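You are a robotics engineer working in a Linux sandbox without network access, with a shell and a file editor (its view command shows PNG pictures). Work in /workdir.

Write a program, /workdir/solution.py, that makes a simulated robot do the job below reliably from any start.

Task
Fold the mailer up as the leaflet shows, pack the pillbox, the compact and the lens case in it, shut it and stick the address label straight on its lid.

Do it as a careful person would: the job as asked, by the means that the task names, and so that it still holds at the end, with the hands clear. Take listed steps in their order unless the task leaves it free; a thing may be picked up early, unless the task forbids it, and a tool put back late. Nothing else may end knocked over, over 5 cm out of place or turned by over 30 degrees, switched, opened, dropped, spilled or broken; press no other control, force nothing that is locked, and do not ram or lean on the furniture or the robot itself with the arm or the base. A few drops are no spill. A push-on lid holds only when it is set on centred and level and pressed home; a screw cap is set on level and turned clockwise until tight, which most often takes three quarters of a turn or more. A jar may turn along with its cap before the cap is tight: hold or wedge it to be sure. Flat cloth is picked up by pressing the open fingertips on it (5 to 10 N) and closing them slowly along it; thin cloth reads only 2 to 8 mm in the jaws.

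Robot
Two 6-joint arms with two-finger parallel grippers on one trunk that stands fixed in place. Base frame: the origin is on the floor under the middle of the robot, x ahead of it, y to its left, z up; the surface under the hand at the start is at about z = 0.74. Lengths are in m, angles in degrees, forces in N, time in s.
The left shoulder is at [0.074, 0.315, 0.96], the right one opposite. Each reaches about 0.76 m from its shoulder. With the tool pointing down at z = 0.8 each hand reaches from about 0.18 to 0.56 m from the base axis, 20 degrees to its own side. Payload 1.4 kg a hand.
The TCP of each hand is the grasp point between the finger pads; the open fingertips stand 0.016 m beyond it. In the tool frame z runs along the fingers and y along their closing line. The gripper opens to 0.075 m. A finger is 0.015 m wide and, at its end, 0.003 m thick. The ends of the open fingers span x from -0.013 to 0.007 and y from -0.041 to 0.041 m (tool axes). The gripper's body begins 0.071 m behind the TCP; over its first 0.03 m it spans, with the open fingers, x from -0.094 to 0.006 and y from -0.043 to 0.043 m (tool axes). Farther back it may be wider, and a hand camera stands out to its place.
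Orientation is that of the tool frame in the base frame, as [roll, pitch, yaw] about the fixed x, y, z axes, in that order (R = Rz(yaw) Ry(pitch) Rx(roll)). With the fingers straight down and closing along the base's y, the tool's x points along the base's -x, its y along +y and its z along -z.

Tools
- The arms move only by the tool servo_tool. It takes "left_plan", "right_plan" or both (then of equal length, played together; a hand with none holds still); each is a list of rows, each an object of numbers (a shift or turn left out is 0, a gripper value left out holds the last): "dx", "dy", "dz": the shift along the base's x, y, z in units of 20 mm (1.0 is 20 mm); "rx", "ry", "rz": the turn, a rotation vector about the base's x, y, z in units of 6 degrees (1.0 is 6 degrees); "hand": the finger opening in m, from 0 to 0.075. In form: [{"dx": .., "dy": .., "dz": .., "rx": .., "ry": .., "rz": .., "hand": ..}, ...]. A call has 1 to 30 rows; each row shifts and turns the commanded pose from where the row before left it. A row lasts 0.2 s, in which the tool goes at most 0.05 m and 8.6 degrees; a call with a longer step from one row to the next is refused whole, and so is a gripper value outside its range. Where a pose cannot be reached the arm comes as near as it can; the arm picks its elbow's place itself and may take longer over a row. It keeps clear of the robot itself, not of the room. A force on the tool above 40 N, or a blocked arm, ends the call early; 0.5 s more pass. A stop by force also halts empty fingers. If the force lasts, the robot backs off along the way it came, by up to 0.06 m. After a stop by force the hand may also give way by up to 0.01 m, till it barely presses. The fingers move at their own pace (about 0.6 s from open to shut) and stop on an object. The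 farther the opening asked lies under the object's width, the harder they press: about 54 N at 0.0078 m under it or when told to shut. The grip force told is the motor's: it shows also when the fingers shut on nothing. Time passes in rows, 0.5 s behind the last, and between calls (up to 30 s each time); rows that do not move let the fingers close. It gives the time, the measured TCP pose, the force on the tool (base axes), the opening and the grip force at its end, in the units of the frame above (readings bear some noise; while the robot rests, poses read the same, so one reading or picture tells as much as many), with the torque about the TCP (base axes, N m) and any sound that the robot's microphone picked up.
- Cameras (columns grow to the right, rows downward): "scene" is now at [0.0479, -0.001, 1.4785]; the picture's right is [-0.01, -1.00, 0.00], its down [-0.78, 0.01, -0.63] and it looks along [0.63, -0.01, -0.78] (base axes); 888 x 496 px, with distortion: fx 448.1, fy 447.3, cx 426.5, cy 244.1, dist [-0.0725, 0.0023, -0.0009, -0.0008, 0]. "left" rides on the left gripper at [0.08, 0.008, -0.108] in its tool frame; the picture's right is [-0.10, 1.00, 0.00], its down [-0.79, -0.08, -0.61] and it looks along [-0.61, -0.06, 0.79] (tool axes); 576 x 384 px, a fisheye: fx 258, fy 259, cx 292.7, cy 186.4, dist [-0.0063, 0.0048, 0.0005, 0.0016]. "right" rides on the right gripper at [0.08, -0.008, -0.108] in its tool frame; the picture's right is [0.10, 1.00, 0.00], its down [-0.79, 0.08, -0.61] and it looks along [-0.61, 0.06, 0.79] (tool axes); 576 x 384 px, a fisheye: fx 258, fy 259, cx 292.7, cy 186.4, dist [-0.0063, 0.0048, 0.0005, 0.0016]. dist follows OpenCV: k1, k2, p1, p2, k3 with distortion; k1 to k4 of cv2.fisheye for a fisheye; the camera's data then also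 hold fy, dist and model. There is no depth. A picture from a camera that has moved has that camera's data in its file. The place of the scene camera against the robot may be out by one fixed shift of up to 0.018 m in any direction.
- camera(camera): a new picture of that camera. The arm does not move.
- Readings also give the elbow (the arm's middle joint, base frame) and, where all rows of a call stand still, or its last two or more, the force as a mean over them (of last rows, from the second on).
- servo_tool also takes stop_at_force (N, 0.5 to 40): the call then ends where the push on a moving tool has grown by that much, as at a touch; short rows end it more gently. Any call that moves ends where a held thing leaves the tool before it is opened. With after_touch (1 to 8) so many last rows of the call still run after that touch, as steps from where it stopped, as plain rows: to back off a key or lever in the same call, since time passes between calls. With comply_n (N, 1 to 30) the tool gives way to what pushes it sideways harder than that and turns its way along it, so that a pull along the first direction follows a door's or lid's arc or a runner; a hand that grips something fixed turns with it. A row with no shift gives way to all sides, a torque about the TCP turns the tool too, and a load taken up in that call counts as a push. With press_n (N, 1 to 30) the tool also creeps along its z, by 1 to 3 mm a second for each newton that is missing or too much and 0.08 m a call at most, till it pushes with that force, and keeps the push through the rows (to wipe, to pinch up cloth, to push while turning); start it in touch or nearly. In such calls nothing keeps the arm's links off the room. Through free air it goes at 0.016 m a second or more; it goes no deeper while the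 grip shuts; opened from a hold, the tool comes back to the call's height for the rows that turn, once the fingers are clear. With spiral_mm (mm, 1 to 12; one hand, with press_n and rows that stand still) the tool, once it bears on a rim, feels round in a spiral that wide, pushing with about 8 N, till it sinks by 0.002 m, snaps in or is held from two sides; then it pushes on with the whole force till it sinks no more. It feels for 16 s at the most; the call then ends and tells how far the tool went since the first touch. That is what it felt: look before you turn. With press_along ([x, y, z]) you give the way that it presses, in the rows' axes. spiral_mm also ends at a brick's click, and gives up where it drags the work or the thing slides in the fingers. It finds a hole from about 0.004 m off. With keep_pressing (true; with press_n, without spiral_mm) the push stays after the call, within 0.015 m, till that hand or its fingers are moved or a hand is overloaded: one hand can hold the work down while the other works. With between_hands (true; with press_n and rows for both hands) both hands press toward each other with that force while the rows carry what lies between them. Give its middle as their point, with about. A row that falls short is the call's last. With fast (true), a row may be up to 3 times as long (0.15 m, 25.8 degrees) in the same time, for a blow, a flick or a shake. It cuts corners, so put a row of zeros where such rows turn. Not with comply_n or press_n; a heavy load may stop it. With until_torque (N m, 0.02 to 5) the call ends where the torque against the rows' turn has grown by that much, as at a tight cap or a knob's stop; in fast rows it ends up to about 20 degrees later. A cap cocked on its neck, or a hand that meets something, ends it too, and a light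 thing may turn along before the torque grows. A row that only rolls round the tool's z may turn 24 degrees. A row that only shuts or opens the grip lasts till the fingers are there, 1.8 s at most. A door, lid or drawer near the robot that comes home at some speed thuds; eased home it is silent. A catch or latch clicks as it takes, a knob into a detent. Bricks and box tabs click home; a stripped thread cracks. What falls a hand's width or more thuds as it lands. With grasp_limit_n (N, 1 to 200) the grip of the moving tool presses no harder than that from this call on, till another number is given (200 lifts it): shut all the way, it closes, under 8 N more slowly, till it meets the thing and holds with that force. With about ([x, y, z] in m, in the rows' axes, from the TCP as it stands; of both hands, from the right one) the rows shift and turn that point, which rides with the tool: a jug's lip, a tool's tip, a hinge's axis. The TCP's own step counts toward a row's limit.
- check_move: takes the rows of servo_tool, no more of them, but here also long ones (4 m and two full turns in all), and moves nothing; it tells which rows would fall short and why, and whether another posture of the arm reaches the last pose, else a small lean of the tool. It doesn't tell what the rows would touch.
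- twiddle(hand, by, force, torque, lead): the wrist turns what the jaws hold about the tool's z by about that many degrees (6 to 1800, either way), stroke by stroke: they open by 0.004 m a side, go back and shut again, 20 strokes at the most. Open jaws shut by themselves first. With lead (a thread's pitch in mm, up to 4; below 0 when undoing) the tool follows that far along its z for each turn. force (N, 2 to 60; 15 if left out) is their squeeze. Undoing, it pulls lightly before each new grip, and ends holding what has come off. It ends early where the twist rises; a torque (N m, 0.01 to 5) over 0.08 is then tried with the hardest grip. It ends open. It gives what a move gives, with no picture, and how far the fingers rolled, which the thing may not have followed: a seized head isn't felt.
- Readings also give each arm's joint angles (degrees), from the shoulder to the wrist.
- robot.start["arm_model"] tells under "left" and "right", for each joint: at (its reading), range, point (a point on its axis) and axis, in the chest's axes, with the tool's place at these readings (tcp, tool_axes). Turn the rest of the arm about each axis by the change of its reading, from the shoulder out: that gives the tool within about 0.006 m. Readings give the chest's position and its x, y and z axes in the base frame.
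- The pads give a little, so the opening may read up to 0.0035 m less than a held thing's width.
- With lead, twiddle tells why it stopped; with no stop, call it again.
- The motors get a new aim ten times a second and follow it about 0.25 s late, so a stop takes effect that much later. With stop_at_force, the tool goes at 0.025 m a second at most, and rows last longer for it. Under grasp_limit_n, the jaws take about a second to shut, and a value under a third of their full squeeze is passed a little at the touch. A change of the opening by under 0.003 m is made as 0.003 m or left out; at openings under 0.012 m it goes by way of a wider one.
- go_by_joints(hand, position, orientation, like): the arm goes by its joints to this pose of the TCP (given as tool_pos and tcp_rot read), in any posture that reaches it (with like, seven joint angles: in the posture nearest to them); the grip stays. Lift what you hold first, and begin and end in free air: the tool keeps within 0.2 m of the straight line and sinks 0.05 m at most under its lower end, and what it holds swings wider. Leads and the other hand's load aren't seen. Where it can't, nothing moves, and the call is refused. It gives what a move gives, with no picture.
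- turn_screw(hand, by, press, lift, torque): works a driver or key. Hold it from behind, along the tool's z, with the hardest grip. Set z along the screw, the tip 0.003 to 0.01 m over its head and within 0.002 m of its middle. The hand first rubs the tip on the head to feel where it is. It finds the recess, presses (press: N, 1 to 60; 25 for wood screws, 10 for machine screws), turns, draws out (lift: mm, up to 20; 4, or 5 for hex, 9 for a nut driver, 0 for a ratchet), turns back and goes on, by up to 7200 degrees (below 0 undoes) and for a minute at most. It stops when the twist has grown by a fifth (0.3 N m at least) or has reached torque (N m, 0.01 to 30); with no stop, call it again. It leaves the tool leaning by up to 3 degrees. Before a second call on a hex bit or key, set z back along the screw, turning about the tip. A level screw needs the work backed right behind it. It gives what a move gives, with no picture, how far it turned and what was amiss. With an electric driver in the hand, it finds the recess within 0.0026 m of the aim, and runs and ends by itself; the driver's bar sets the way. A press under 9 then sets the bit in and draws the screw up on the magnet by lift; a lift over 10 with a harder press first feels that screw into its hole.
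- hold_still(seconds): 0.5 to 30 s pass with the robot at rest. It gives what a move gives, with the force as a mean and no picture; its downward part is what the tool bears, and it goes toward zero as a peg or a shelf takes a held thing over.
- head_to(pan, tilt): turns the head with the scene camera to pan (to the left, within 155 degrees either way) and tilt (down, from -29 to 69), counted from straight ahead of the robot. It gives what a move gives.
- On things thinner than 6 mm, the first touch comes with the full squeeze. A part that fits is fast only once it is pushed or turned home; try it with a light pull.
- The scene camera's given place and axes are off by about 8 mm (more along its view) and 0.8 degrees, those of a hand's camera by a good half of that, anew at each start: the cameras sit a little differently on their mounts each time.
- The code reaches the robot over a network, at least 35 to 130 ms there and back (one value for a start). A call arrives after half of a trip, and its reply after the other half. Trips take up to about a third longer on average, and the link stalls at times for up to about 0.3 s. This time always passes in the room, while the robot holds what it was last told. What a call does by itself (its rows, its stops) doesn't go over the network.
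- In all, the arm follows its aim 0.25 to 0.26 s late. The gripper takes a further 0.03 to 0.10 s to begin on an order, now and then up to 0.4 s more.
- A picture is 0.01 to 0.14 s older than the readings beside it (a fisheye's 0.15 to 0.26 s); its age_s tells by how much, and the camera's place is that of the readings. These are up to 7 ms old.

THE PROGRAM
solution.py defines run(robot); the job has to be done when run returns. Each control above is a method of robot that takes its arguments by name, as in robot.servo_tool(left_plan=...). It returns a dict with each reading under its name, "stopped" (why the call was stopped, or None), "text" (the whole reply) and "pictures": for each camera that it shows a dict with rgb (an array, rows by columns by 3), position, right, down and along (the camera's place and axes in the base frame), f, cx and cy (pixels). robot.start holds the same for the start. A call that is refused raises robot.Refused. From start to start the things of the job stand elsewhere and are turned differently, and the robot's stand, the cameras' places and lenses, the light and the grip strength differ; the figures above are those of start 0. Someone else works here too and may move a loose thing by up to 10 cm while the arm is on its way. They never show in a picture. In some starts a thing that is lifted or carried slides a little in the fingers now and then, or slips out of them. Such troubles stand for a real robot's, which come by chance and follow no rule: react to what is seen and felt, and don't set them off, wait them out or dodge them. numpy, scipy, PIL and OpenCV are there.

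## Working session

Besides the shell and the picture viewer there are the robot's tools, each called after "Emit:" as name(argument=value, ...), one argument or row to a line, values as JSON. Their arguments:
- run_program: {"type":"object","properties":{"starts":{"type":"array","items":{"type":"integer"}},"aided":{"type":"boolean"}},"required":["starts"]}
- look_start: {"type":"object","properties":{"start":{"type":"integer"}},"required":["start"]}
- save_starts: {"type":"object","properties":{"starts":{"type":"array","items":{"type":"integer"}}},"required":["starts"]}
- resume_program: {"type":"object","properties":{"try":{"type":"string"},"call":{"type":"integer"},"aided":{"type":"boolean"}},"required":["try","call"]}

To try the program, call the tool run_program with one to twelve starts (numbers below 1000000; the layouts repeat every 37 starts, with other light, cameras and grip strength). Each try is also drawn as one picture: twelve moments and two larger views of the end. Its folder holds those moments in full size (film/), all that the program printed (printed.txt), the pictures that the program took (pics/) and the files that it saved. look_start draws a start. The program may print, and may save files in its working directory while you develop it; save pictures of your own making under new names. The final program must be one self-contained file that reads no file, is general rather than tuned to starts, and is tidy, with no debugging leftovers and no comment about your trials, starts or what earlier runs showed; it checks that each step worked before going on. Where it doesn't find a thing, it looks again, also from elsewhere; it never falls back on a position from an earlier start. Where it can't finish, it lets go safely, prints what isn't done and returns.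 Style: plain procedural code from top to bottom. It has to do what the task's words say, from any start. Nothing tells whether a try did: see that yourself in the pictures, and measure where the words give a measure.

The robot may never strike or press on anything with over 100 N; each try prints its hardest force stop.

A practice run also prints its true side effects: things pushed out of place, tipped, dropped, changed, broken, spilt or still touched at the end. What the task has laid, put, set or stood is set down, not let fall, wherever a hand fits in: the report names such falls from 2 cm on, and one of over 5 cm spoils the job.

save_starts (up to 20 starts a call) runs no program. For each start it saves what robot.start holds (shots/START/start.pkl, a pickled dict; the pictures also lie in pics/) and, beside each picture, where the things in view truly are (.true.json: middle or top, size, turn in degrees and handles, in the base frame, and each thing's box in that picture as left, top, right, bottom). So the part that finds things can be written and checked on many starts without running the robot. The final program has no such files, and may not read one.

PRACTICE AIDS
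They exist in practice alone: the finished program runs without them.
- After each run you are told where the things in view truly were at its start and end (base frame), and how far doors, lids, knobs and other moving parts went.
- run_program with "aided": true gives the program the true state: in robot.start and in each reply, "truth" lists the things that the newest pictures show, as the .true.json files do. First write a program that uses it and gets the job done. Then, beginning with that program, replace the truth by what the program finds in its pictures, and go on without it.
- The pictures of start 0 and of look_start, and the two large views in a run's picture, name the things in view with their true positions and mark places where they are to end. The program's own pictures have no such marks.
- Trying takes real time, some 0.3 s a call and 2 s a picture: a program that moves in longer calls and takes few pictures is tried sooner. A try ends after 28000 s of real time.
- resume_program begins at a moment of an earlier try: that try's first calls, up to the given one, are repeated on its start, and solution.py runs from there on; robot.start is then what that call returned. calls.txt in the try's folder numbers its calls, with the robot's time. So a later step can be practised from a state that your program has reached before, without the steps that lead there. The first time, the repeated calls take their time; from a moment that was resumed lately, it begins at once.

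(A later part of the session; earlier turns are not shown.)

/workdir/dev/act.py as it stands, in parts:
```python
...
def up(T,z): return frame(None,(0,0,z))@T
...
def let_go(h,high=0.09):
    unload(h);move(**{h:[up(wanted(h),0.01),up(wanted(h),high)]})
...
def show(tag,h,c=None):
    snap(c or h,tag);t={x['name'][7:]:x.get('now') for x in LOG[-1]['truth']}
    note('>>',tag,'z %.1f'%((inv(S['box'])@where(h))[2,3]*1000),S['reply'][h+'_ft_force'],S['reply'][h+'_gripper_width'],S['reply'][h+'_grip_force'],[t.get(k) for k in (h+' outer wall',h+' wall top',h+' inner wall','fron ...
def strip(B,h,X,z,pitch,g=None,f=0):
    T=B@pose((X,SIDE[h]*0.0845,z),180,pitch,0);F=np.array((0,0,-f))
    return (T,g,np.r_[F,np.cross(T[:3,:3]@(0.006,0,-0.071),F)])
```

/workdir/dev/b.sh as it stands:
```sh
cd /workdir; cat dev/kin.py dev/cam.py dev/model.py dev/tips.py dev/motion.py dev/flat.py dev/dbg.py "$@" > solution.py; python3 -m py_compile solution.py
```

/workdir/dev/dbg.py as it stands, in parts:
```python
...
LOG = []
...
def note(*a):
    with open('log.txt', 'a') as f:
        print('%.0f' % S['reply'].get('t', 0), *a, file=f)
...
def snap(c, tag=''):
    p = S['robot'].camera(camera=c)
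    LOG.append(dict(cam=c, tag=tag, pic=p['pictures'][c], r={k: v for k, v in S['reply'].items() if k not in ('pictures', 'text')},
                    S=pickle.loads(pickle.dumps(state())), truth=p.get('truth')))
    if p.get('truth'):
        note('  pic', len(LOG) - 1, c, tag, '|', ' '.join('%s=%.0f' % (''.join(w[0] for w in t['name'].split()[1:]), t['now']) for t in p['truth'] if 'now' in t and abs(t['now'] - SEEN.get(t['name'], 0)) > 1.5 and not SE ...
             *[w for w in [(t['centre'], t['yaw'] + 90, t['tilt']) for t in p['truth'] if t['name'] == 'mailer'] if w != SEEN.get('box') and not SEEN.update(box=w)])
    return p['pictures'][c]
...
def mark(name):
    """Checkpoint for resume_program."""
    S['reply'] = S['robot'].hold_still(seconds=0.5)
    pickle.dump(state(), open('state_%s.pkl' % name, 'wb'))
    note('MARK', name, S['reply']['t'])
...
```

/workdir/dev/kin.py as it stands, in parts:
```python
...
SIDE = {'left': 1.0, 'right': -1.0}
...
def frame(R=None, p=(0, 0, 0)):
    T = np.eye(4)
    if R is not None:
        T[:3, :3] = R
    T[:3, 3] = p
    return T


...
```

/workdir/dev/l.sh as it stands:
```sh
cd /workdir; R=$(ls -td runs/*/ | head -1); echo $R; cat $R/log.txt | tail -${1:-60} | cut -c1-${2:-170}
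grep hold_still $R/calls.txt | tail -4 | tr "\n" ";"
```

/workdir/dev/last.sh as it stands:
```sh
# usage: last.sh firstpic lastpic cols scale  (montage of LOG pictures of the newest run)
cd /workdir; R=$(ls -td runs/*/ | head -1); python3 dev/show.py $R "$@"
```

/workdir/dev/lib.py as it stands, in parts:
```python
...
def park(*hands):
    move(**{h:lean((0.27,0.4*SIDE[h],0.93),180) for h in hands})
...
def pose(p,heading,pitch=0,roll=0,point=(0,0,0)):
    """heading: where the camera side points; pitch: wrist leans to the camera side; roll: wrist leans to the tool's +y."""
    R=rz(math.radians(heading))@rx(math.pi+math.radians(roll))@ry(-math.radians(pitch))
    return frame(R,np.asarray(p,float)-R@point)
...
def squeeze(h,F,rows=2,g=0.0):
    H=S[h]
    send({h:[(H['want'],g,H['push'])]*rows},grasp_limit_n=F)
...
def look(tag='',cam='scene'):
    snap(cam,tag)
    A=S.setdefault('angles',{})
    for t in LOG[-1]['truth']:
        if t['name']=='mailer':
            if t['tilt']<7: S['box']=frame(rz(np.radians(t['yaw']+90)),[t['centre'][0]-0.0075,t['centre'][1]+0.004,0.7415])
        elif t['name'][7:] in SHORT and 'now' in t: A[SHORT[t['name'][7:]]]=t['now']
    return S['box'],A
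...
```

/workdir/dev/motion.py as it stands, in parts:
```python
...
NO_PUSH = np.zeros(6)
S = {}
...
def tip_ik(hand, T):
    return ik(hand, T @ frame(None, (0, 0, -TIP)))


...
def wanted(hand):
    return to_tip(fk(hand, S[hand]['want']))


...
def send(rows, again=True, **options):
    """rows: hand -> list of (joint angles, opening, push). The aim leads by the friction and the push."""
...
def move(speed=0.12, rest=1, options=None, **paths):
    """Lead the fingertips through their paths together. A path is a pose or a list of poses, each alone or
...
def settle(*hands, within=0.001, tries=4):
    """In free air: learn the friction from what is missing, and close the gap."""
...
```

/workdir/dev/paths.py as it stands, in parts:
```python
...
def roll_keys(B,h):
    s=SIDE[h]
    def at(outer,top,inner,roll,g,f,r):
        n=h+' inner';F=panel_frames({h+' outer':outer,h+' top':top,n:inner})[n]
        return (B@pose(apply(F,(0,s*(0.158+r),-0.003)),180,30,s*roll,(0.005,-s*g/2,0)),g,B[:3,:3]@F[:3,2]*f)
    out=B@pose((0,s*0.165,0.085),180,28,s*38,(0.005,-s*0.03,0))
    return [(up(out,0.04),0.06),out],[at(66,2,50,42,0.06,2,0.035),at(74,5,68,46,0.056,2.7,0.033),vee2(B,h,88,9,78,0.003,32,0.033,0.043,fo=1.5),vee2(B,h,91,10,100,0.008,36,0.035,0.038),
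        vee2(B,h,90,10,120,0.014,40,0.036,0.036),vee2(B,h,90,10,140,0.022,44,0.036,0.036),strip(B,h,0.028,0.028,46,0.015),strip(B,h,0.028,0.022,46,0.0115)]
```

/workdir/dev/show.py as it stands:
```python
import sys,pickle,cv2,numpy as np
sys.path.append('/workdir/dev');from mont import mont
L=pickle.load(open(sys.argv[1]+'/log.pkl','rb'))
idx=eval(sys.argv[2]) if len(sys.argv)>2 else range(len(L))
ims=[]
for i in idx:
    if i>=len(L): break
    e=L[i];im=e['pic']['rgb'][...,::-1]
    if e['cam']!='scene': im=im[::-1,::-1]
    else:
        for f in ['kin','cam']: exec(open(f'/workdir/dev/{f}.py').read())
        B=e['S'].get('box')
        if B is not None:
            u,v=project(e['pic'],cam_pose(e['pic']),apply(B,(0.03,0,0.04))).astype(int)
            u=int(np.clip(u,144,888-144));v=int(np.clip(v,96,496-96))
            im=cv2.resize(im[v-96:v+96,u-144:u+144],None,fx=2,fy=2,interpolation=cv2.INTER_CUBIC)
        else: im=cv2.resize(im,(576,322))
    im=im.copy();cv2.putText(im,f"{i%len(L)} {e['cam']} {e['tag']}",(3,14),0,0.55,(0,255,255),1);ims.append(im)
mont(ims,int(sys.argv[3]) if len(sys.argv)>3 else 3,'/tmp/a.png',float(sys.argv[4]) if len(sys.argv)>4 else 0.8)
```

View /tmp/a.png

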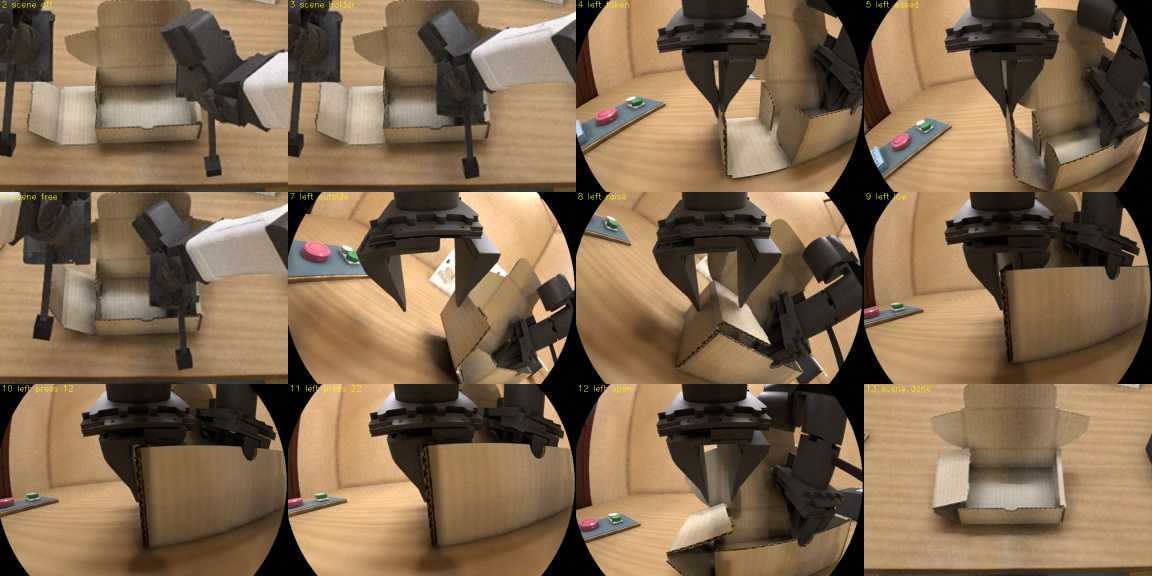

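```bash
cd /workdir; sed -i 's/strip(B,h,0.028,0.028,46,0.015),strip(B,h,0.028,0.022,46,0.0115)\]/strip(B,h,0.028,0.028,46,0.016),strip(B,h,0.028,0.024,46,0.016)]/' dev/paths.py
cat > dev/exp36.py <<'E'
FROM='056_start0/state_lifted'
def work():
    B,A=look()
    h,o='left','right';s=SIDE[h]
    a,b=roll_keys(B,h)
    move(**{h:a});settle(h)
    move(**{h:b},speed=0.05,rest=2);show('low',h)
    squeeze(h,200,3,0.0095);show('narrow',h)
    for f in (8,16,24):
        move(**{h:strip(B,h,0.028,0.02,46,None,f)},speed=0.02,rest=3);show('press %d'%f,h)
    move(**{h:strip(B,h,0.028,0.025,46,0.025,0)},speed=0.02,rest=1);move(**{h:up(frame(None,(-0.03,0,0))@wanted(h),0.07)});show('open',h)
    park(h);let_go(o);park(o);B,A=look('done')
    mark('boxed')
E
sh dev/b.sh dev/lib.py dev/act.py dev/paths.py dev/exp36.py
python3 - <<'E'
import pickle,numpy as np
L=pickle.load(open('/workdir/dev/lay.pkl','rb'))
for k,v in sorted(L.items(),key=lambda kv:int(kv[0]) if str(kv[0]).isdigit() else 0):
    o=[]
    for n in ('pillbox','compact','lens case'):
        t=v.get(n)
        if t: 
            c=t['centre'];d=np.hypot(c[0]-0.06,c[1]-0.3);az=np.degrees(np.arctan2(c[1]-0.3,c[0]-0.06))
            o.append('%s (%.2f,%.2f) r=%.2f rel=%4.0f'%(n[:3],c[0],c[1],d,(t['yaw']-az+90)%180-90))
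    t=v.get('address label')
    print(k,' | '.join(o),'| label',t and (np.round(t['centre'][:2],2),t['yaw']))
print(L[list(L)[0]]['pillbox'])
E
```

```text
0 pil (0.40,0.43) r=0.37 rel=  41 | com (0.47,0.40) r=0.42 rel=  49 | len (0.54,0.36) r=0.49 rel=  55 | label (array([ 0.44, -0.34]), -82.0)
1 pil (0.57,0.26) r=0.51 rel= -78 | com (0.49,0.25) r=0.43 rel= -76 | len (0.41,0.24) r=0.35 rel= -72 | label (array([ 0.47, -0.49]), -92.0)
2 pil (0.62,0.49) r=0.59 rel=  -7 | com (0.64,0.42) r=0.59 rel=   1 | len (0.65,0.34) r=0.60 rel=   8 | label (array([ 0.48, -0.36]), -75.0)
3 pil (0.44,0.35) r=0.38 rel=  71 | com (0.52,0.33) r=0.46 rel=  74 | len (0.60,0.32) r=0.54 rel=  76 | label (array([ 0.43, -0.34]), -115.0)
4 pil (0.51,0.16) r=0.47 rel= -23 | com (0.56,0.22) r=0.51 rel= -32 | len (0.61,0.28) r=0.55 rel= -39 | label (array([ 0.47, -0.5 ]), -108.0)
5 pil (0.54,0.24) r=0.48 rel=  41 | com (0.49,0.31) r=0.43 rel=  33 | len (0.45,0.38) r=0.40 rel=  23 | label (array([ 0.38, -0.46]), -82.0)
6 pil (0.46,0.54) r=0.46 rel= -45 | com (0.44,0.46) r=0.41 rel= -37 | len (0.42,0.39) r=0.37 rel= -27 | label (array([ 0.54, -0.28]), -123.0)
7 pil (0.63,0.22) r=0.57 rel=  21 | com (0.61,0.30) r=0.55 rel=  13 | len (0.59,0.38) r=0.54 rel=   5 | label (array([ 0.46, -0.42]), -115.0)
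8 pil (0.61,0.48) r=0.58 rel=  -2 | com (0.64,0.40) r=0.58 rel=   6 | len (0.66,0.32) r=0.60 rel=  14 | label (array([ 0.54, -0.3 ]), -102.0)
9 pil (0.62,0.36) r=0.56 rel= -41 | com (0.57,0.30) r=0.51 rel= -34 | len (0.53,0.23) r=0.47 rel= -26 | label (array([ 0.4 , -0.48]), -82.0)
10 pil (0.60,0.35) r=0.54 rel= -15 | com (0.58,0.27) r=0.52 rel=  -7 | len (0.57,0.19) r=0.52 rel=   2 | label (array([ 0.42, -0.52]), -98.0)
11 pil (0.50,0.37) r=0.45 rel= -72 | com (0.57,0.40) r=0.53 rel= -74 | len (0.65,0.44) r=0.60 rel= -76 | label (array([ 0.55, -0.36]), -78.0)
12 pil (0.48,0.46) r=0.45 rel= -14 | com (0.49,0.38) r=0.44 rel=  -4 | len (0.50,0.30) r=0.44 rel=   6 | label (array([ 0.47, -0.38]), -93.0)
13 pil (0.57,0.45) r=0.53 rel=  76 | com (0.49,0.44) r=0.45 rel=  73 | len (0.41,0.44) r=0.38 rel=  70 | label (array([ 0.5 , -0.29]), -89.0)
14 pil (0.59,0.43) r=0.55 rel= -58 | com (0.54,0.37) r=0.48 rel= -53 | len (0.48,0.31) r=0.42 rel= -47 | label (array([ 0.4 , -0.33]), -97.0)
15 pil (0.60,0.45) r=0.56 rel= -38 | com (0.57,0.37) r=0.51 rel= -31 | len (0.53,0.30) r=0.47 rel= -23 | label (array([ 0.46, -0.38]), -121.0)
16 pil (0.38,0.35) r=0.32 rel=  51 | com (0.45,0.31) r=0.39 rel=  59 | len (0.52,0.27) r=0.46 rel=  64 | label (array([ 0.38, -0.44]), -117.0)
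17 pil (0.68,0.26) r=0.62 rel=  35 | len (0.59,0.40) r=0.54 rel=  21 | label (array([ 0.49, -0.39]), -67.0)
18 pil (0.56,0.33) r=0.50 rel=  72 | com (0.48,0.35) r=0.43 rel=  68 | len (0.41,0.37) r=0.35 rel=  63 | label (array([ 0.48, -0.37]), -87.0)
19 pil (0.59,0.36) r=0.54 rel= -51 | com (0.54,0.30) r=0.48 rel= -45 | len (0.48,0.24) r=0.43 rel= -37 | label (array([ 0.37, -0.48]), -68.0)
20 pil (0.51,0.29) r=0.45 rel=  30 | com (0.55,0.22) r=0.50 rel=  38 | len (0.59,0.15) r=0.55 rel=  45 | label (array([ 0.38, -0.49]), -109.0)
21 pil (0.61,0.24) r=0.55 rel=  63 | com (0.54,0.29) r=0.48 rel=  58 | len (0.48,0.33) r=0.42 rel=  53 | label (array([ 0.34, -0.44]), -83.0)
22 pil (0.48,0.27) r=0.42 rel=  -1 | com (0.49,0.35) r=0.43 rel= -12 | len (0.50,0.43) r=0.46 rel= -22 | label (array([ 0.34, -0.36]), -100.0)
23 pil (0.56,0.47) r=0.53 rel= -45 | com (0.52,0.40) r=0.47 rel= -39 | len (0.49,0.33) r=0.43 rel= -30 | label (array([ 0.35, -0.37]), -76.0)
24 pil (0.45,0.22) r=0.40 rel= -51 | com (0.52,0.26) r=0.47 rel= -57 | len (0.59,0.30) r=0.53 rel= -62 | label (array([ 0.34, -0.49]), -73.0)
25 pil (0.36,0.26) r=0.31 rel= -71 | com (0.44,0.27) r=0.38 rel= -75 | len (0.52,0.29) r=0.46 rel= -77 | label (array([ 0.41, -0.45]), -81.0)
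26 pil (0.37,0.47) r=0.36 rel=  43 | com (0.45,0.45) r=0.41 rel=  51 | len (0.52,0.42) r=0.48 rel=  57 | label (array([ 0.49, -0.3 ]), -100.0)
27 pil (0.54,0.36) r=0.49 rel=  74 | com (0.62,0.35) r=0.56 rel=  76 | len (0.70,0.34) r=0.64 rel=  78 | label (array([ 0.56, -0.34]), -119.0)
28 pil (0.46,0.36) r=0.40 rel=  68 | com (0.38,0.38) r=0.33 rel=  63 | len (0.30,0.40) r=0.26 rel=  55 | label (array([ 0.36, -0.36]), -61.0)
29 pil (0.60,0.32) r=0.54 rel=  24 | com (0.57,0.40) r=0.52 rel=  15 | len (0.54,0.47) r=0.50 rel=   7 | label (array([ 0.4 , -0.33]), -109.0)
30 pil (0.65,0.25) r=0.59 rel=  18 | com (0.63,0.33) r=0.57 rel=  10 | len (0.61,0.41) r=0.56 rel=   2 | label (array([ 0.43, -0.35]), -90.0)
31 pil (0.52,0.38) r=0.47 rel=  27 | com (0.47,0.45) r=0.43 rel=  17 | len (0.42,0.51) r=0.42 rel=   7 | label (array([ 0.43, -0.32]), -108.0)
32 pil (0.63,0.34) r=0.57 rel= -79 | com (0.55,0.32) r=0.49 rel= -77 | len (0.47,0.30) r=0.41 rel= -75 | label (array([ 0.44, -0.45]), -98.0)
33 pil (0.45,0.44) r=0.41 rel= -86 | com (0.52,0.47) r=0.49 rel= -87 | len (0.59,0.50) r=0.57 rel= -87 | label (array([ 0.44, -0.31]), -128.0)
34 pil (0.49,0.39) r=0.43 rel=  54 | com (0.56,0.35) r=0.50 rel=  60 | len (0.63,0.32) r=0.57 rel=  64 | label (array([ 0.44, -0.4 ]), -123.0)
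35 pil (0.49,0.34) r=0.43 rel=  14 | com (0.47,0.41) r=0.42 rel=   3 | len (0.44,0.49) r=0.42 rel=  -7 | label (array([ 0.45, -0.37]), -76.0)
36 pil (0.49,0.33) r=0.43 rel=  86 | com (0.57,0.33) r=0.51 rel=  86 | len (0.65,0.33) r=0.59 rel=  87 | label (array([ 0.43, -0.4 ]), -112.0)
{'name': 'pillbox', 'centre': [0.403, 0.433, 0.759], 'size': [0.098, 0.032, 0.018], 'yaw': 62.0, 'tilt': 0, 'foot_top_z': [0.75, 0.768], 'box': [233, 175, 291, 210]}
```

Emit:
resume_program(
  try="056_start0",
  call=435,
  aided=true,
)

```text
start 0: the program ran to its end; ended at 738 s after 27 calls; force stops 1, the hardest at 72 N; side effects: none; picture: runs/057_start0/film.png
truly, at the start (base frame, m): mailer middle [0.463, 0.016, 0.741], turned -89.0 degrees; pillbox middle [0.403, 0.433, 0.759], turned 62.0 degrees; mailer inside top [0.467, 0.016, 0.743], turned -89.0 degrees; compact middle [0.474, 0.395, 0.758], turned 62.0 degrees; lens case middle [0.544, 0.357, 0.758], turned 62.0 degrees; address label middle [0.436, -0.342, 0.815], turned -82.0 degrees; label feeder middle [0.474, -0.336, 0.777], turned -82.0 degrees; mailer right inner wall middle [0.466, -0.173, 0.741], turned to 0.0 degrees (shut 90.0, open 0.0); mailer right wall top middle [0.465, -0.139, 0.741], turned to 0.0 degrees (shut 90.0, open 0.0); mailer right front ear middle [0.378, -0.095, 0.741], turned to -0.0 degrees (shut 90.0, open 0.0); lost property board middle [0.478, 0.392, 0.745], turned 62.0 degrees; mailer right outer wall middle [0.465, -0.104, 0.741], turned to -0.0 degrees (shut 90.0, open 0.0)
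truly, at the end (base frame, m): mailer middle [0.426, -0.005, 0.741], turned -90.0 degrees; pillbox middle [0.403, 0.433, 0.759], turned 62.0 degrees; mailer inside top [0.43, -0.005, 0.743], turned -90.0 degrees; compact middle [0.474, 0.395, 0.758], turned 62.0 degrees; lens case middle [0.544, 0.357, 0.758], turned 62.0 degrees; address label middle [0.436, -0.342, 0.815], turned -81.0 degrees; label feeder middle [0.474, -0.336, 0.777], turned -81.0 degrees; lost property board middle [0.478, 0.392, 0.745], turned 62.0 degrees; mailer left wall top middle [0.427, 0.123, 0.795], turned to 36.3 degrees (shut 90.0, open 0.0); mailer left inner wall middle [0.426, 0.093, 0.807], turned to 73.8 degrees (shut 90.0, open 0.0); mailer left outer wall middle [0.426, 0.103, 0.766], turned to 51.8 degrees (shut 90.0, open 0.0); mailer right wall top middle [0.426, -0.09, 0.804], turned to 92.3 degrees (shut 90.0, open 0.0); mailer right lid wing middle [0.488, -0.105, 0.86], turned to -1.4 degrees (shut 90.0, open 0.0); mailer left front ear middle [0.394, 0.081, 0.772], turned to 89.2 degrees (shut 90.0, open 0.0); mailer left lid wing middle [0.488, 0.096, 0.86], turned to -1.2 degrees (shut 90.0, open 0.0); mailer right outer wall middle [0.426, -0.093, 0.773], turned to 89.6 degrees (shut 90.0, open 0.0)
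truly, parts that move: mailer right inner wall turns from 90 (shut) to 0 (open) degrees: 0 at the start, 0 to 89.4 on the way, 87 at the end; mailer right wall top turns from 90 (shut) to 0 (open) degrees: 0 at the start, 0 to 93.4 on the way, 92.3 at the end; mailer right front ear turns from 90 (shut) to 0 (open) degrees: -0 at the start, -0 to 90 on the way, 89.5 at the end; mailer right outer wall turns from 90 (shut) to 0 (open) degrees: -0 at the start, -0 to 90.4 on the way, 89.6 at the end; mailer left back ear turns from 90 (shut) to 0 (open) degrees: 87.3 at the start, 86.8 to 90.2 on the way, 89.1 at the end; mailer left front ear turns from 90 (shut) to 0 (open) degrees: 94 at the start, 89.2 to 94 on the way, 89.2 at the end; mailer left outer wall turns from 90 (shut) to 0 (open) degrees: 0.6 at the start, 0.1 to 90.5 on the way, 51.8 at the end; mailer left wall top turns from 90 (shut) to 0 (open) degrees: 1.3 at the start, -1.6 to 68.7 on the way, 36.3 at the end
```

```bash
cd /workdir; sh dev/l.sh 70 200 | sed 's/bias.*g / g /' | grep -v '| *$'
```

```text
runs/057_start0/
699   pic 0 scene  | riw=87 fw=88 rfe=90 row=90 rwt=92 bw=88 liw=43 lfe=94 lbe=89 ([0.422, -0.003, 0.741], 2.0, 0)
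712   pic 1 left low | liw=128 low=90 lwt=42 lfe=90 ([0.424, -0.004, 0.741], 1.0, 0)
712 >> low z 26.6 [-7.2, 2.3, 10.1] 0.016 5.5 [90.4, 41.6, 127.5, 88.4, 88.1]
714 SAID stopped in row 3 (left hand): the held thing left the tool; the commanded pose is now the measured one
716 SAID stopped in row 4 (left hand): the held thing left the tool; the commanded pose is now the measured one
718   pic 2 left narrow | liw=122 lwt=57
718 >> narrow z 25.5 [-5.3, 2.5, 8.2] 0.0083 48.7 [90.5, 57.1, 122.3, 88.5, 88.3]
719   pic 3 left press 8 |  ([0.426, -0.004, 0.741], 0.0, 0)
719 >> press 8 z 22.6 [-11.3, 6.0, 25.7] 0.0085 49.1 [90.4, 58.3, 121.2, 88.5, 88.3]
721   pic 4 left press 16 | lwt=59
721 >> press 16 z 17.2 [-11.4, 4.2, 29.8] 0.0085 49.4 [90.4, 58.7, 120.8, 88.5, 88.3]
722   pic 5 left press 24 | liw=120
722 >> press 24 z 15.3 [-13.0, 4.6, 36.6] 0.0085 49.9 [90.4, 59.2, 120.4, 88.6, 88.3]
724 SAID stopped in row 2 (left hand): the force on the tool passed its limit at 72 N (the readings are from after the stop); the commanded pose is now the measured one
726   pic 6 left open | liw=74 lwt=36 low=52 ([0.426, -0.005, 0.741], 0.0, 0)
726 >> open z 82.2 [6.6, -2.9, -3.2] 0.0245 0.0 [51.8, 36.3, 73.8, 88.6, 88.3]
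738 MARK boxed 738.1
404 658.9 s hold_still;422 681.4 s hold_still;435 699.0 s hold_still;462 738.1 s hold_still;
```

```bash
cd /workdir; cat > dev/exp37.py <<'E'
FROM='057_start0/state_boxed'
def work():
    B,A=look()
    h='right'
    def ask(g,rows=5,**o):
        send({h:[(S[h]['want'],g,NO_PUSH)]*rows},**o);note('ask',g,o,S['reply'][h+'_gripper_width'],S['reply'][h+'_grip_force'])
    for g in (0.0105,0.0095,0.008,0.005,0.003):
        ask(0.016);ask(g)
    move(right=[(strip(B,h,0.02,0.1,40)[0],0.025),strip(B,h,0.02,0.03,40)[0]]);settle(h)
    for g in (0.0115,0.0105,0.01,0.0095,0.009,0.008,0.006):
        ask(0.016);ask(g)
    for F in (3,6,10):
        ask(0.016,grasp_limit_n=200);ask(0.0,8,grasp_limit_n=F)
    ask(0.016,grasp_limit_n=200);ask(0.009,8,grasp_limit_n=5)
    ask(0.025,grasp_limit_n=200)
E
sh dev/b.sh dev/lib.py dev/act.py dev/paths.py dev/exp37.py
```

```text
(no output)
```

Emit:
resume_program(
  try="057_start0",
  call=462,
  aided=true,
)

```text
start 0: the program ran to its end; ended at 810 s after 39 calls; force stops 1, the hardest at 72 N; side effects: none; picture: runs/058_start0/film.png
truly, at the start (base frame, m): mailer middle [0.463, 0.016, 0.741], turned -89.0 degrees; pillbox middle [0.403, 0.433, 0.759], turned 62.0 degrees; mailer inside top [0.467, 0.016, 0.743], turned -89.0 degrees; compact middle [0.474, 0.395, 0.758], turned 62.0 degrees; lens case middle [0.544, 0.357, 0.758], turned 62.0 degrees; address label middle [0.436, -0.342, 0.815], turned -82.0 degrees; label feeder middle [0.474, -0.336, 0.777], turned -82.0 degrees; mailer right inner wall middle [0.466, -0.173, 0.741], turned to 0.0 degrees (shut 90.0, open 0.0); mailer right wall top middle [0.465, -0.139, 0.741], turned to 0.0 degrees (shut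 90.0, open 0.0); mailer right front ear middle [0.378, -0.095, 0.741], turned to -0.0 degrees (shut 90.0, open 0.0); lost property board middle [0.478, 0.392, 0.745], turned 62.0 degrees; mailer right outer wall middle [0.465, -0.104, 0.741], turned to -0.0 degrees (shut 90.0, open 0.0)
truly, at the end (base frame, m): mailer middle [0.426, -0.004, 0.741], turned -90.0 degrees; pillbox middle [0.403, 0.433, 0.759], turned 62.0 degrees; mailer inside top [0.43, -0.004, 0.743], turned -90.0 degrees; compact middle [0.474, 0.395, 0.758], turned 62.0 degrees; lens case middle [0.544, 0.357, 0.758], turned 62.0 degrees; address label middle [0.436, -0.342, 0.815], turned -81.0 degrees; mailer right inner wall middle [0.426, -0.086, 0.774], turned to 97.6 degrees (shut 90.0, open 0.0); mailer right outer wall middle [0.426, -0.092, 0.773], turned to 89.6 degrees (shut 90.0, open 0.0); mailer right wall top middle [0.426, -0.089, 0.805], turned to 82.7 degrees (shut 90.0, open 0.0); mailer right front ear middle [0.394, -0.089, 0.772], turned to 89.5 degrees (shut 90.0, open 0.0); mailer right lid wing middle [0.488, -0.104, 0.86], turned to -1.4 degrees (shut 90.0, open 0.0); mailer back wall middle [0.484, -0.004, 0.773], turned to 88.4 degrees (shut 90.0, open 0.0); mailer front wall middle [0.369, -0.004, 0.773], turned to 88.6 degrees (shut 90.0, open 0.0); mailer lid middle [0.487, -0.004, 0.859], turned to -1.2 degrees (shut 90.0, open 0.0); mailer left back ear middle [0.459, 0.081, 0.772], turned to 89.1 degrees (shut 90.0, open 0.0); mailer left front ear middle [0.394, 0.082, 0.772], turned to 89.2 degrees (shut 90.0, open 0.0)
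truly, parts that move: mailer right inner wall turns from 90 (shut) to 0 (open) degrees: 0 at the start, 0 to 97.6 on the way, 97.6 at the end; mailer right wall top turns from 90 (shut) to 0 (open) degrees: 0 at the start, 0 to 92.3 on the way, 82.7 at the end; mailer right front ear turns from 90 (shut) to 0 (open) degrees: -0 at the start, -0 to 89.5 on the way, 89.5 at the end; mailer right outer wall turns from 90 (shut) to 0 (open) degrees: -0 at the start, -0 to 89.9 on the way, 89.6 at the end; mailer front wall turns from 90 (shut) to 0 (open) degrees: 88.3 at the start, 88.3 to 88.6 on the way, 88.6 at the end; mailer back wall turns from 90 (shut) to 0 (open) degrees: 88.1 at the start, 88.1 to 88.4 on the way, 88.4 at the end; mailer left lid wing turns from 90 (shut) to 0 (open) degrees: -1.2 at the start, -1.2 to -1.2 on the way, -1.2 at the end; mailer left inner wall turns from 90 (shut) to 0 (open) degrees: 43 at the start, 43 to 131.6 on the way, 73.8 at the end
```

```bash
cd /workdir; sh dev/l.sh 70 200 | grep -v 'ask 0.016'
```

```text
runs/058_start0/
738   pic 0 scene  | lwt=36 liw=74 low=52 rwt=92 lfe=89 rfe=90 ([0.426, -0.005, 0.741], 0.0, 0)
742 ask 0.0105 {} 0.01 0.1
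745 ask 0.0095 {} 0.01 0.1
749 ask 0.008 {} 0.008 0.1
753 ask 0.005 {} 0.006 0.1
756 ask 0.003 {} 0.002 0.1
768 ask 0.0115 {} 0.011 0.0
772 ask 0.0105 {} 0.011 0.1
776 ask 0.01 {} 0.0103 0.6
780 ask 0.0095 {} 0.0092 26.1
784 ask 0.009 {} 0.0095 6.9
787 ask 0.008 {} 0.009 33.8
791 ask 0.006 {} 0.009 17.7
796 ask 0.0 {'grasp_limit_n': 3} 0.0095 6.0
800 ask 0.0 {'grasp_limit_n': 6} 0.009 33.2
804 ask 0.0 {'grasp_limit_n': 10} 0.009 28.0
808 ask 0.009 {'grasp_limit_n': 5} 0.0095 8.3
810 ask 0.025 {'grasp_limit_n': 200} 0.0255 0.1
404 658.9 s hold_still;422 681.4 s hold_still;435 699.0 s hold_still;462 738.1 s hold_still;
```

```bash
cd /workdir; cat > dev/exp36.py <<'E'
FROM='056_start0/state_lifted'
def work():
    B,A=look()
    h,o='left','right';s=SIDE[h]
    a,b=roll_keys(B,h)
    b[-2:]=[strip(B,h,0.028,0.028,46,0.017),strip(B,h,0.028,0.024,46,0.0135)]
    move(**{h:a});settle(h)
    move(**{h:b},speed=0.05,rest=4);show('low',h)
    mark('low')
    move(**{h:[(None,0.0102)]},rest=4);show('narrow',h)
    if S['reply'][h+'_grip_force']>12: return
    for f in (8,15,22):
        move(**{h:strip(B,h,0.028,0.02,46,None,f)},speed=0.02,rest=3);show('press %d'%f,h)
    move(**{h:strip(B,h,0.028,0.024,46,None,0)},speed=0.02,rest=3);move(**{h:[(None,0.025)]},rest=2);move(**{h:up(frame(None,(-0.03,0,0))@wanted(h),0.07)});show('open',h)
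    park(h);let_go(o);park(o);B,A=look('done')
    mark('boxed')
E
sh dev/b.sh dev/lib.py dev/act.py dev/paths.py dev/exp36.py
```

```text
(no output)
```

Emit:
resume_program(
  try="056_start0",
  call=435,
  aided=true,
)

```text
start 0: the program ran to its end; ended at 744 s after 30 calls; force stops 0; side effects: none; picture: runs/059_start0/film.png
truly, at the start (base frame, m): mailer middle [0.463, 0.016, 0.741], turned -89.0 degrees; pillbox middle [0.403, 0.433, 0.759], turned 62.0 degrees; mailer inside top [0.467, 0.016, 0.743], turned -89.0 degrees; compact middle [0.474, 0.395, 0.758], turned 62.0 degrees; lens case middle [0.544, 0.357, 0.758], turned 62.0 degrees; address label middle [0.436, -0.342, 0.815], turned -82.0 degrees; label feeder middle [0.474, -0.336, 0.777], turned -82.0 degrees; mailer right inner wall middle [0.466, -0.173, 0.741], turned to 0.0 degrees (shut 90.0, open 0.0); mailer right wall top middle [0.465, -0.139, 0.741], turned to 0.0 degrees (shut 90.0, open 0.0); mailer right front ear middle [0.378, -0.095, 0.741], turned to -0.0 degrees (shut 90.0, open 0.0); lost property board middle [0.478, 0.392, 0.745], turned 62.0 degrees; mailer right outer wall middle [0.465, -0.104, 0.741], turned to -0.0 degrees (shut 90.0, open 0.0)
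truly, at the end (base frame, m): mailer middle [0.425, -0.004, 0.741], turned -89.0 degrees; pillbox middle [0.403, 0.433, 0.759], turned 62.0 degrees; mailer inside top [0.429, -0.004, 0.743], turned -89.0 degrees; compact middle [0.474, 0.395, 0.758], turned 62.0 degrees; lens case middle [0.544, 0.357, 0.758], turned 62.0 degrees; address label middle [0.436, -0.342, 0.815], turned -81.0 degrees; label feeder middle [0.474, -0.336, 0.777], turned -81.0 degrees; lost property board middle [0.478, 0.392, 0.745], turned 62.0 degrees; mailer right wall top middle [0.426, -0.089, 0.804], turned to 92.3 degrees (shut 90.0, open 0.0); mailer right lid wing middle [0.486, -0.103, 0.86], turned to -1.4 degrees (shut 90.0, open 0.0); mailer left front ear middle [0.392, 0.081, 0.772], turned to 89.5 degrees (shut 90.0, open 0.0); mailer left wall top middle [0.424, 0.082, 0.805], turned to 88.2 degrees (shut 90.0, open 0.0); mailer right outer wall middle [0.426, -0.092, 0.773], turned to 89.6 degrees (shut 90.0, open 0.0); mailer left lid wing middle [0.483, 0.097, 0.86], turned to -1.2 degrees (shut 90.0, open 0.0); mailer left outer wall middle [0.424, 0.085, 0.773], turned to 89.6 degrees (shut 90.0, open 0.0); mailer right inner wall middle [0.426, -0.085, 0.773], turned to 87.1 degrees (shut 90.0, open 0.0)
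truly, parts that move: mailer right inner wall turns from 90 (shut) to 0 (open) degrees: 0 at the start, 0 to 87.1 on the way, 87.1 at the end; mailer right wall top turns from 90 (shut) to 0 (open) degrees: 0 at the start, 0 to 92.3 on the way, 92.3 at the end; mailer right front ear turns from 90 (shut) to 0 (open) degrees: -0 at the start, -0 to 89.5 on the way, 89.5 at the end; mailer right outer wall turns from 90 (shut) to 0 (open) degrees: -0 at the start, -0 to 89.6 on the way, 89.6 at the end; mailer front wall turns from 90 (shut) to 0 (open) degrees: 88.3 at the start, 88.3 to 89.3 on the way, 89.3 at the end; mailer back wall turns from 90 (shut) to 0 (open) degrees: 88.1 at the start, 88.1 to 89.3 on the way, 89.3 at the end; mailer left lid wing turns from 90 (shut) to 0 (open) degrees: -1.2 at the start, -1.2 to -1.2 on the way, -1.2 at the end; mailer left inner wall turns from 90 (shut) to 0 (open) degrees: 43 at the start, 43 to 132.9 on the way, 91.2 at the end
```

```bash
cd /workdir; sh dev/l.sh 70 200 | sed 's/bias.*g / g /' | grep -v '| *$'
```

```text
runs/059_start0/
699   pic 0 scene  | riw=87 fw=88 rfe=90 row=90 rwt=92 bw=88 liw=43 lfe=94 ([0.422, -0.003, 0.741], 2.0, 0)
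712 SAID stopped in row 5 (left hand): the held thing left the tool; the commanded pose is now the measured one
714   pic 1 left low | liw=124 low=90 lbe=90 lwt=50 lfe=90 ([0.424, -0.004, 0.741], 1.0, 0)
714 >> low z 25.5 [-7.1, 4.3, 6.1] 0.0135 3.1 [90.4, 49.7, 123.6, 88.4, 88.2]
715 MARK low 715.4
717 SAID stopped in row 4 (left hand): the held thing left the tool; the commanded pose is now the measured one
720   pic 2 left narrow | liw=121 lwt=57 ([0.425, -0.004, 0.741], 0.0, 0)
720 >> narrow z 21.5 [-3.5, 3.1, 0.6] 0.0105 3.3 [90.4, 57.1, 120.8, 88.5, 88.2]
722 SAID stopped in row 4 (left hand): the held thing left the tool; the commanded pose is now the measured one
724   pic 3 left press 8 | lwt=59 ([0.426, -0.004, 0.741], 0.0, 0)
724 >> press 8 z 17.4 [-2.5, 0.0, 11.4] 0.0103 2.1 [90.4, 59.0, 119.6, 88.5, 88.3]
726 SAID heard: click, click
726   pic 4 left press 15 | liw=88 lwt=92
726 >> press 15 z 6.5 [-7.0, 1.2, 28.8] 0.01 1.9 [89.6, 92.4, 88.0, 89.1, 89.1]
728 >> press 22 z 3.7 [-11.4, 3.0, 37.9] 0.0103 2.2 [89.6, 92.6, 87.8, 89.2, 89.2]
732   pic 6 left open | lwt=88 liw=91 ([0.425, -0.004, 0.741], 1.0, 0)
732 >> open z 73.4 [5.4, -3.7, -2.4] 0.025 0.1 [89.6, 88.2, 91.2, 89.3, 89.3]
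744 MARK boxed 744.1
422 681.4 s hold_still;435 699.0 s hold_still;444 715.4 s hold_still;465 744.1 s hold_still;
```

```bash
cd /workdir; cat > dev/t23.py <<'E'
exec(open('/workdir/dev/geo.py').read())
L=pickle.load(open('/workdir/dev/lay.pkl','rb'))
def best(c,yaws,pitches):
    for roll in (0,4,8,12,16,20,25,30):
        out=[]
        for y in yaws:
            for p in pitches:
                for sg in (1,-1):
                    q,m=tip_ik('left',pose((c[0],c[1],0.753),y,p,sg*roll))
                    if m>np.radians(8): out.append((abs(p-26),roll,p,round(y%360),round(np.degrees(m))))
        if out: return min(out)[1:]
for k,v in L.items():
    o=[]
    for n in ('pillbox','lens case','compact'):
        t=v.get(n)
        if not t: continue
        ys=[t['yaw'],t['yaw']+180] if n!='compact' else list(range(120,241,15))
        b=best(t['centre'],ys,range(10,47,4))
        if b is None or b[0] or b[1]!=26: o.append((n[:3],b)+((best(t['centre'],[y+90 for y in ys],range(10,47,4)),) if n=='lens case' else ()))
    if o: print(k,o)
E
python3 dev/t23.py
cat > dev/exp38.py <<'E'
FROM='059_start0/state_boxed'
def work():
    B,A=look()
    T={t['name']:t for t in LOG[-1]['truth']}
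    for n in ('pillbox','compact','lens case'):
        c=T[n]['centre'];note(T[n])
        move(left=(pose((c[0]-0.0075,c[1]+0.004,0.79),T[n]['yaw']+180,26),0.075));settle('left');snap('left',n)
    park('left')
    c=T['address label']['centre'];note(T['address label'],T['label feeder']);y=T['address label']['yaw']
    for d,z,p in ((0.06,0.86,30),(0.07,0.84,45)):
        a=math.radians(y+270)
        move(right=(pose((c[0]+d*math.cos(a),c[1]+d*math.sin(a),z),y+270,p),0.075));settle('right');snap('right','label')
    move(right=pose((c[0]-0.02,c[1]+0.08,0.87),90+30,20));settle('right');snap('right','label')
E
sh dev/b.sh dev/lib.py dev/act.py dev/paths.py dev/exp38.py
```

```text
11 [('len', (16, 26, 117, 17), (0, 30, 207, 20))]
17 [('pil', (0, 38, 212, 15))]
27 [('len', (25, 26, 261, 14), (0, 38, 171, 15))]
32 [('pil', (8, 26, 105, 14))]
33 [('len', (12, 26, 113, 18), (0, 26, 203, 32))]
34 [('len', (0, 38, 246, 12), (0, 26, 156, 26))]
36 [('len', (16, 26, 270, 15), (0, 26, 180, 16))]
```

Emit:
resume_program(
  try="059_start0",
  call=465,
  aided=true,
)

```text
start 0: the program ran to its end; ended at 782 s after 34 calls; force stops 0; side effects: none; picture: runs/060_start0/film.png
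truly, at the start (base frame, m): mailer middle [0.463, 0.016, 0.741], turned -89.0 degrees; pillbox middle [0.403, 0.433, 0.759], turned 62.0 degrees; mailer inside top [0.467, 0.016, 0.743], turned -89.0 degrees; compact middle [0.474, 0.395, 0.758], turned 62.0 degrees; lens case middle [0.544, 0.357, 0.758], turned 62.0 degrees; address label middle [0.436, -0.342, 0.815], turned -82.0 degrees; label feeder middle [0.474, -0.336, 0.777], turned -82.0 degrees; mailer right inner wall middle [0.466, -0.173, 0.741], turned to 0.0 degrees (shut 90.0, open 0.0); mailer right wall top middle [0.465, -0.139, 0.741], turned to 0.0 degrees (shut 90.0, open 0.0); mailer right front ear middle [0.378, -0.095, 0.741], turned to -0.0 degrees (shut 90.0, open 0.0); lost property board middle [0.478, 0.392, 0.745], turned 62.0 degrees; mailer right outer wall middle [0.465, -0.104, 0.741], turned to -0.0 degrees (shut 90.0, open 0.0)
truly, at the end (base frame, m): mailer middle [0.425, -0.004, 0.741], turned -89.0 degrees; pillbox middle [0.447, 0.434, 0.759], turned 80.0 degrees; mailer inside top [0.429, -0.004, 0.743], turned -89.0 degrees; compact middle [0.521, 0.37, 0.758], turned 65.0 degrees; lens case middle [0.559, 0.349, 0.758], turned 60.0 degrees; address label middle [0.436, -0.342, 0.815], turned -81.0 degrees; label feeder middle [0.474, -0.336, 0.777], turned -81.0 degrees; mailer right lid wing middle [0.486, -0.103, 0.86], turned to -1.4 degrees (shut 90.0, open 0.0); mailer right wall top middle [0.426, -0.089, 0.804], turned to 92.3 degrees (shut 90.0, open 0.0); mailer right outer wall middle [0.426, -0.092, 0.773], turned to 89.6 degrees (shut 90.0, open 0.0); mailer right inner wall middle [0.426, -0.085, 0.773], turned to 87.1 degrees (shut 90.0, open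 0.0); mailer lid middle [0.484, -0.003, 0.859], turned to -1.1 degrees (shut 90.0, open 0.0); mailer tuck flap middle [0.486, -0.003, 0.942], turned to 0.1 degrees (shut 90.0, open 0.0); lost property board middle [0.478, 0.392, 0.745], turned 62.0 degrees; mailer front wall middle [0.368, -0.004, 0.773], turned to 89.3 degrees (shut 90.0, open 0.0); mailer back wall middle [0.482, -0.003, 0.773], turned to 89.3 degrees (shut 90.0, open 0.0)
truly, parts that move: mailer right inner wall turns from 90 (shut) to 0 (open) degrees: 0 at the start, 0 to 87.1 on the way, 87.1 at the end; mailer right wall top turns from 90 (shut) to 0 (open) degrees: 0 at the start, 0 to 92.3 on the way, 92.3 at the end; mailer right front ear turns from 90 (shut) to 0 (open) degrees: -0 at the start, -0 to 89.5 on the way, 89.5 at the end; mailer right outer wall turns from 90 (shut) to 0 (open) degrees: -0 at the start, -0 to 89.6 on the way, 89.6 at the end; mailer front wall turns from 90 (shut) to 0 (open) degrees: 88.3 at the start, 88.3 to 89.3 on the way, 89.3 at the end; mailer back wall turns from 90 (shut) to 0 (open) degrees: 88.1 at the start, 88.1 to 89.3 on the way, 89.3 at the end; mailer left lid wing turns from 90 (shut) to 0 (open) degrees: -1.2 at the start, -1.2 to -1.2 on the way, -1.2 at the end; mailer left inner wall turns from 90 (shut) to 0 (open) degrees: 43 at the start, 43 to 132.9 on the way, 91.2 at the end
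```

```bash
cd /workdir; sh dev/l.sh 70 300 | sed 's/bias.*g / g /' | grep -v '| *$'; sh dev/last.sh "range(1,7)" 3 0.8
```

```text
runs/060_start0/
744   pic 0 scene  | rwt=92 rfe=90 lfe=90 lwt=88 row=90 low=90 ([0.425, -0.004, 0.741], 1.0, 0)
744 {'name': 'pillbox', 'centre': [0.403, 0.433, 0.759], 'size': [0.098, 0.032, 0.018], 'yaw': 62.0, 'tilt': 0, 'foot_top_z': [0.75, 0.768]}
751   pic 1 left pillbox | liw=91 lbe=90
751 {'name': 'compact', 'centre': [0.474, 0.395, 0.758], 'size': [0.056, 0.056, 0.017], 'yaw': 62.0, 'tilt': 0, 'foot_top_z': [0.75, 0.767]}
757 {'name': 'lens case', 'centre': [0.544, 0.357, 0.758], 'size': [0.062, 0.03, 0.017], 'yaw': 62.0, 'tilt': 0, 'foot_top_z': [0.75, 0.767]}
763   pic 3 left lens case | bw=89
767 {'name': 'address label', 'centre': [0.436, -0.342, 0.815], 'size': [0.06, 0.09, 0.0], 'yaw': -81.0, 'tilt': 0, 'foot_top_z': [0.814, 0.816]} {'name': 'label feeder', 'centre': [0.474, -0.336, 0.777], 'size': [0.12, 0.118, 0.075], 'yaw': -81.0, 'tilt': 0, 'foot_top_z': [0.74, 0.815]}
773   pic 4 right label | riw=87 fw=89
422 681.4 s hold_still;435 699.0 s hold_still;444 715.4 s hold_still;465 744.1 s hold_still;
```

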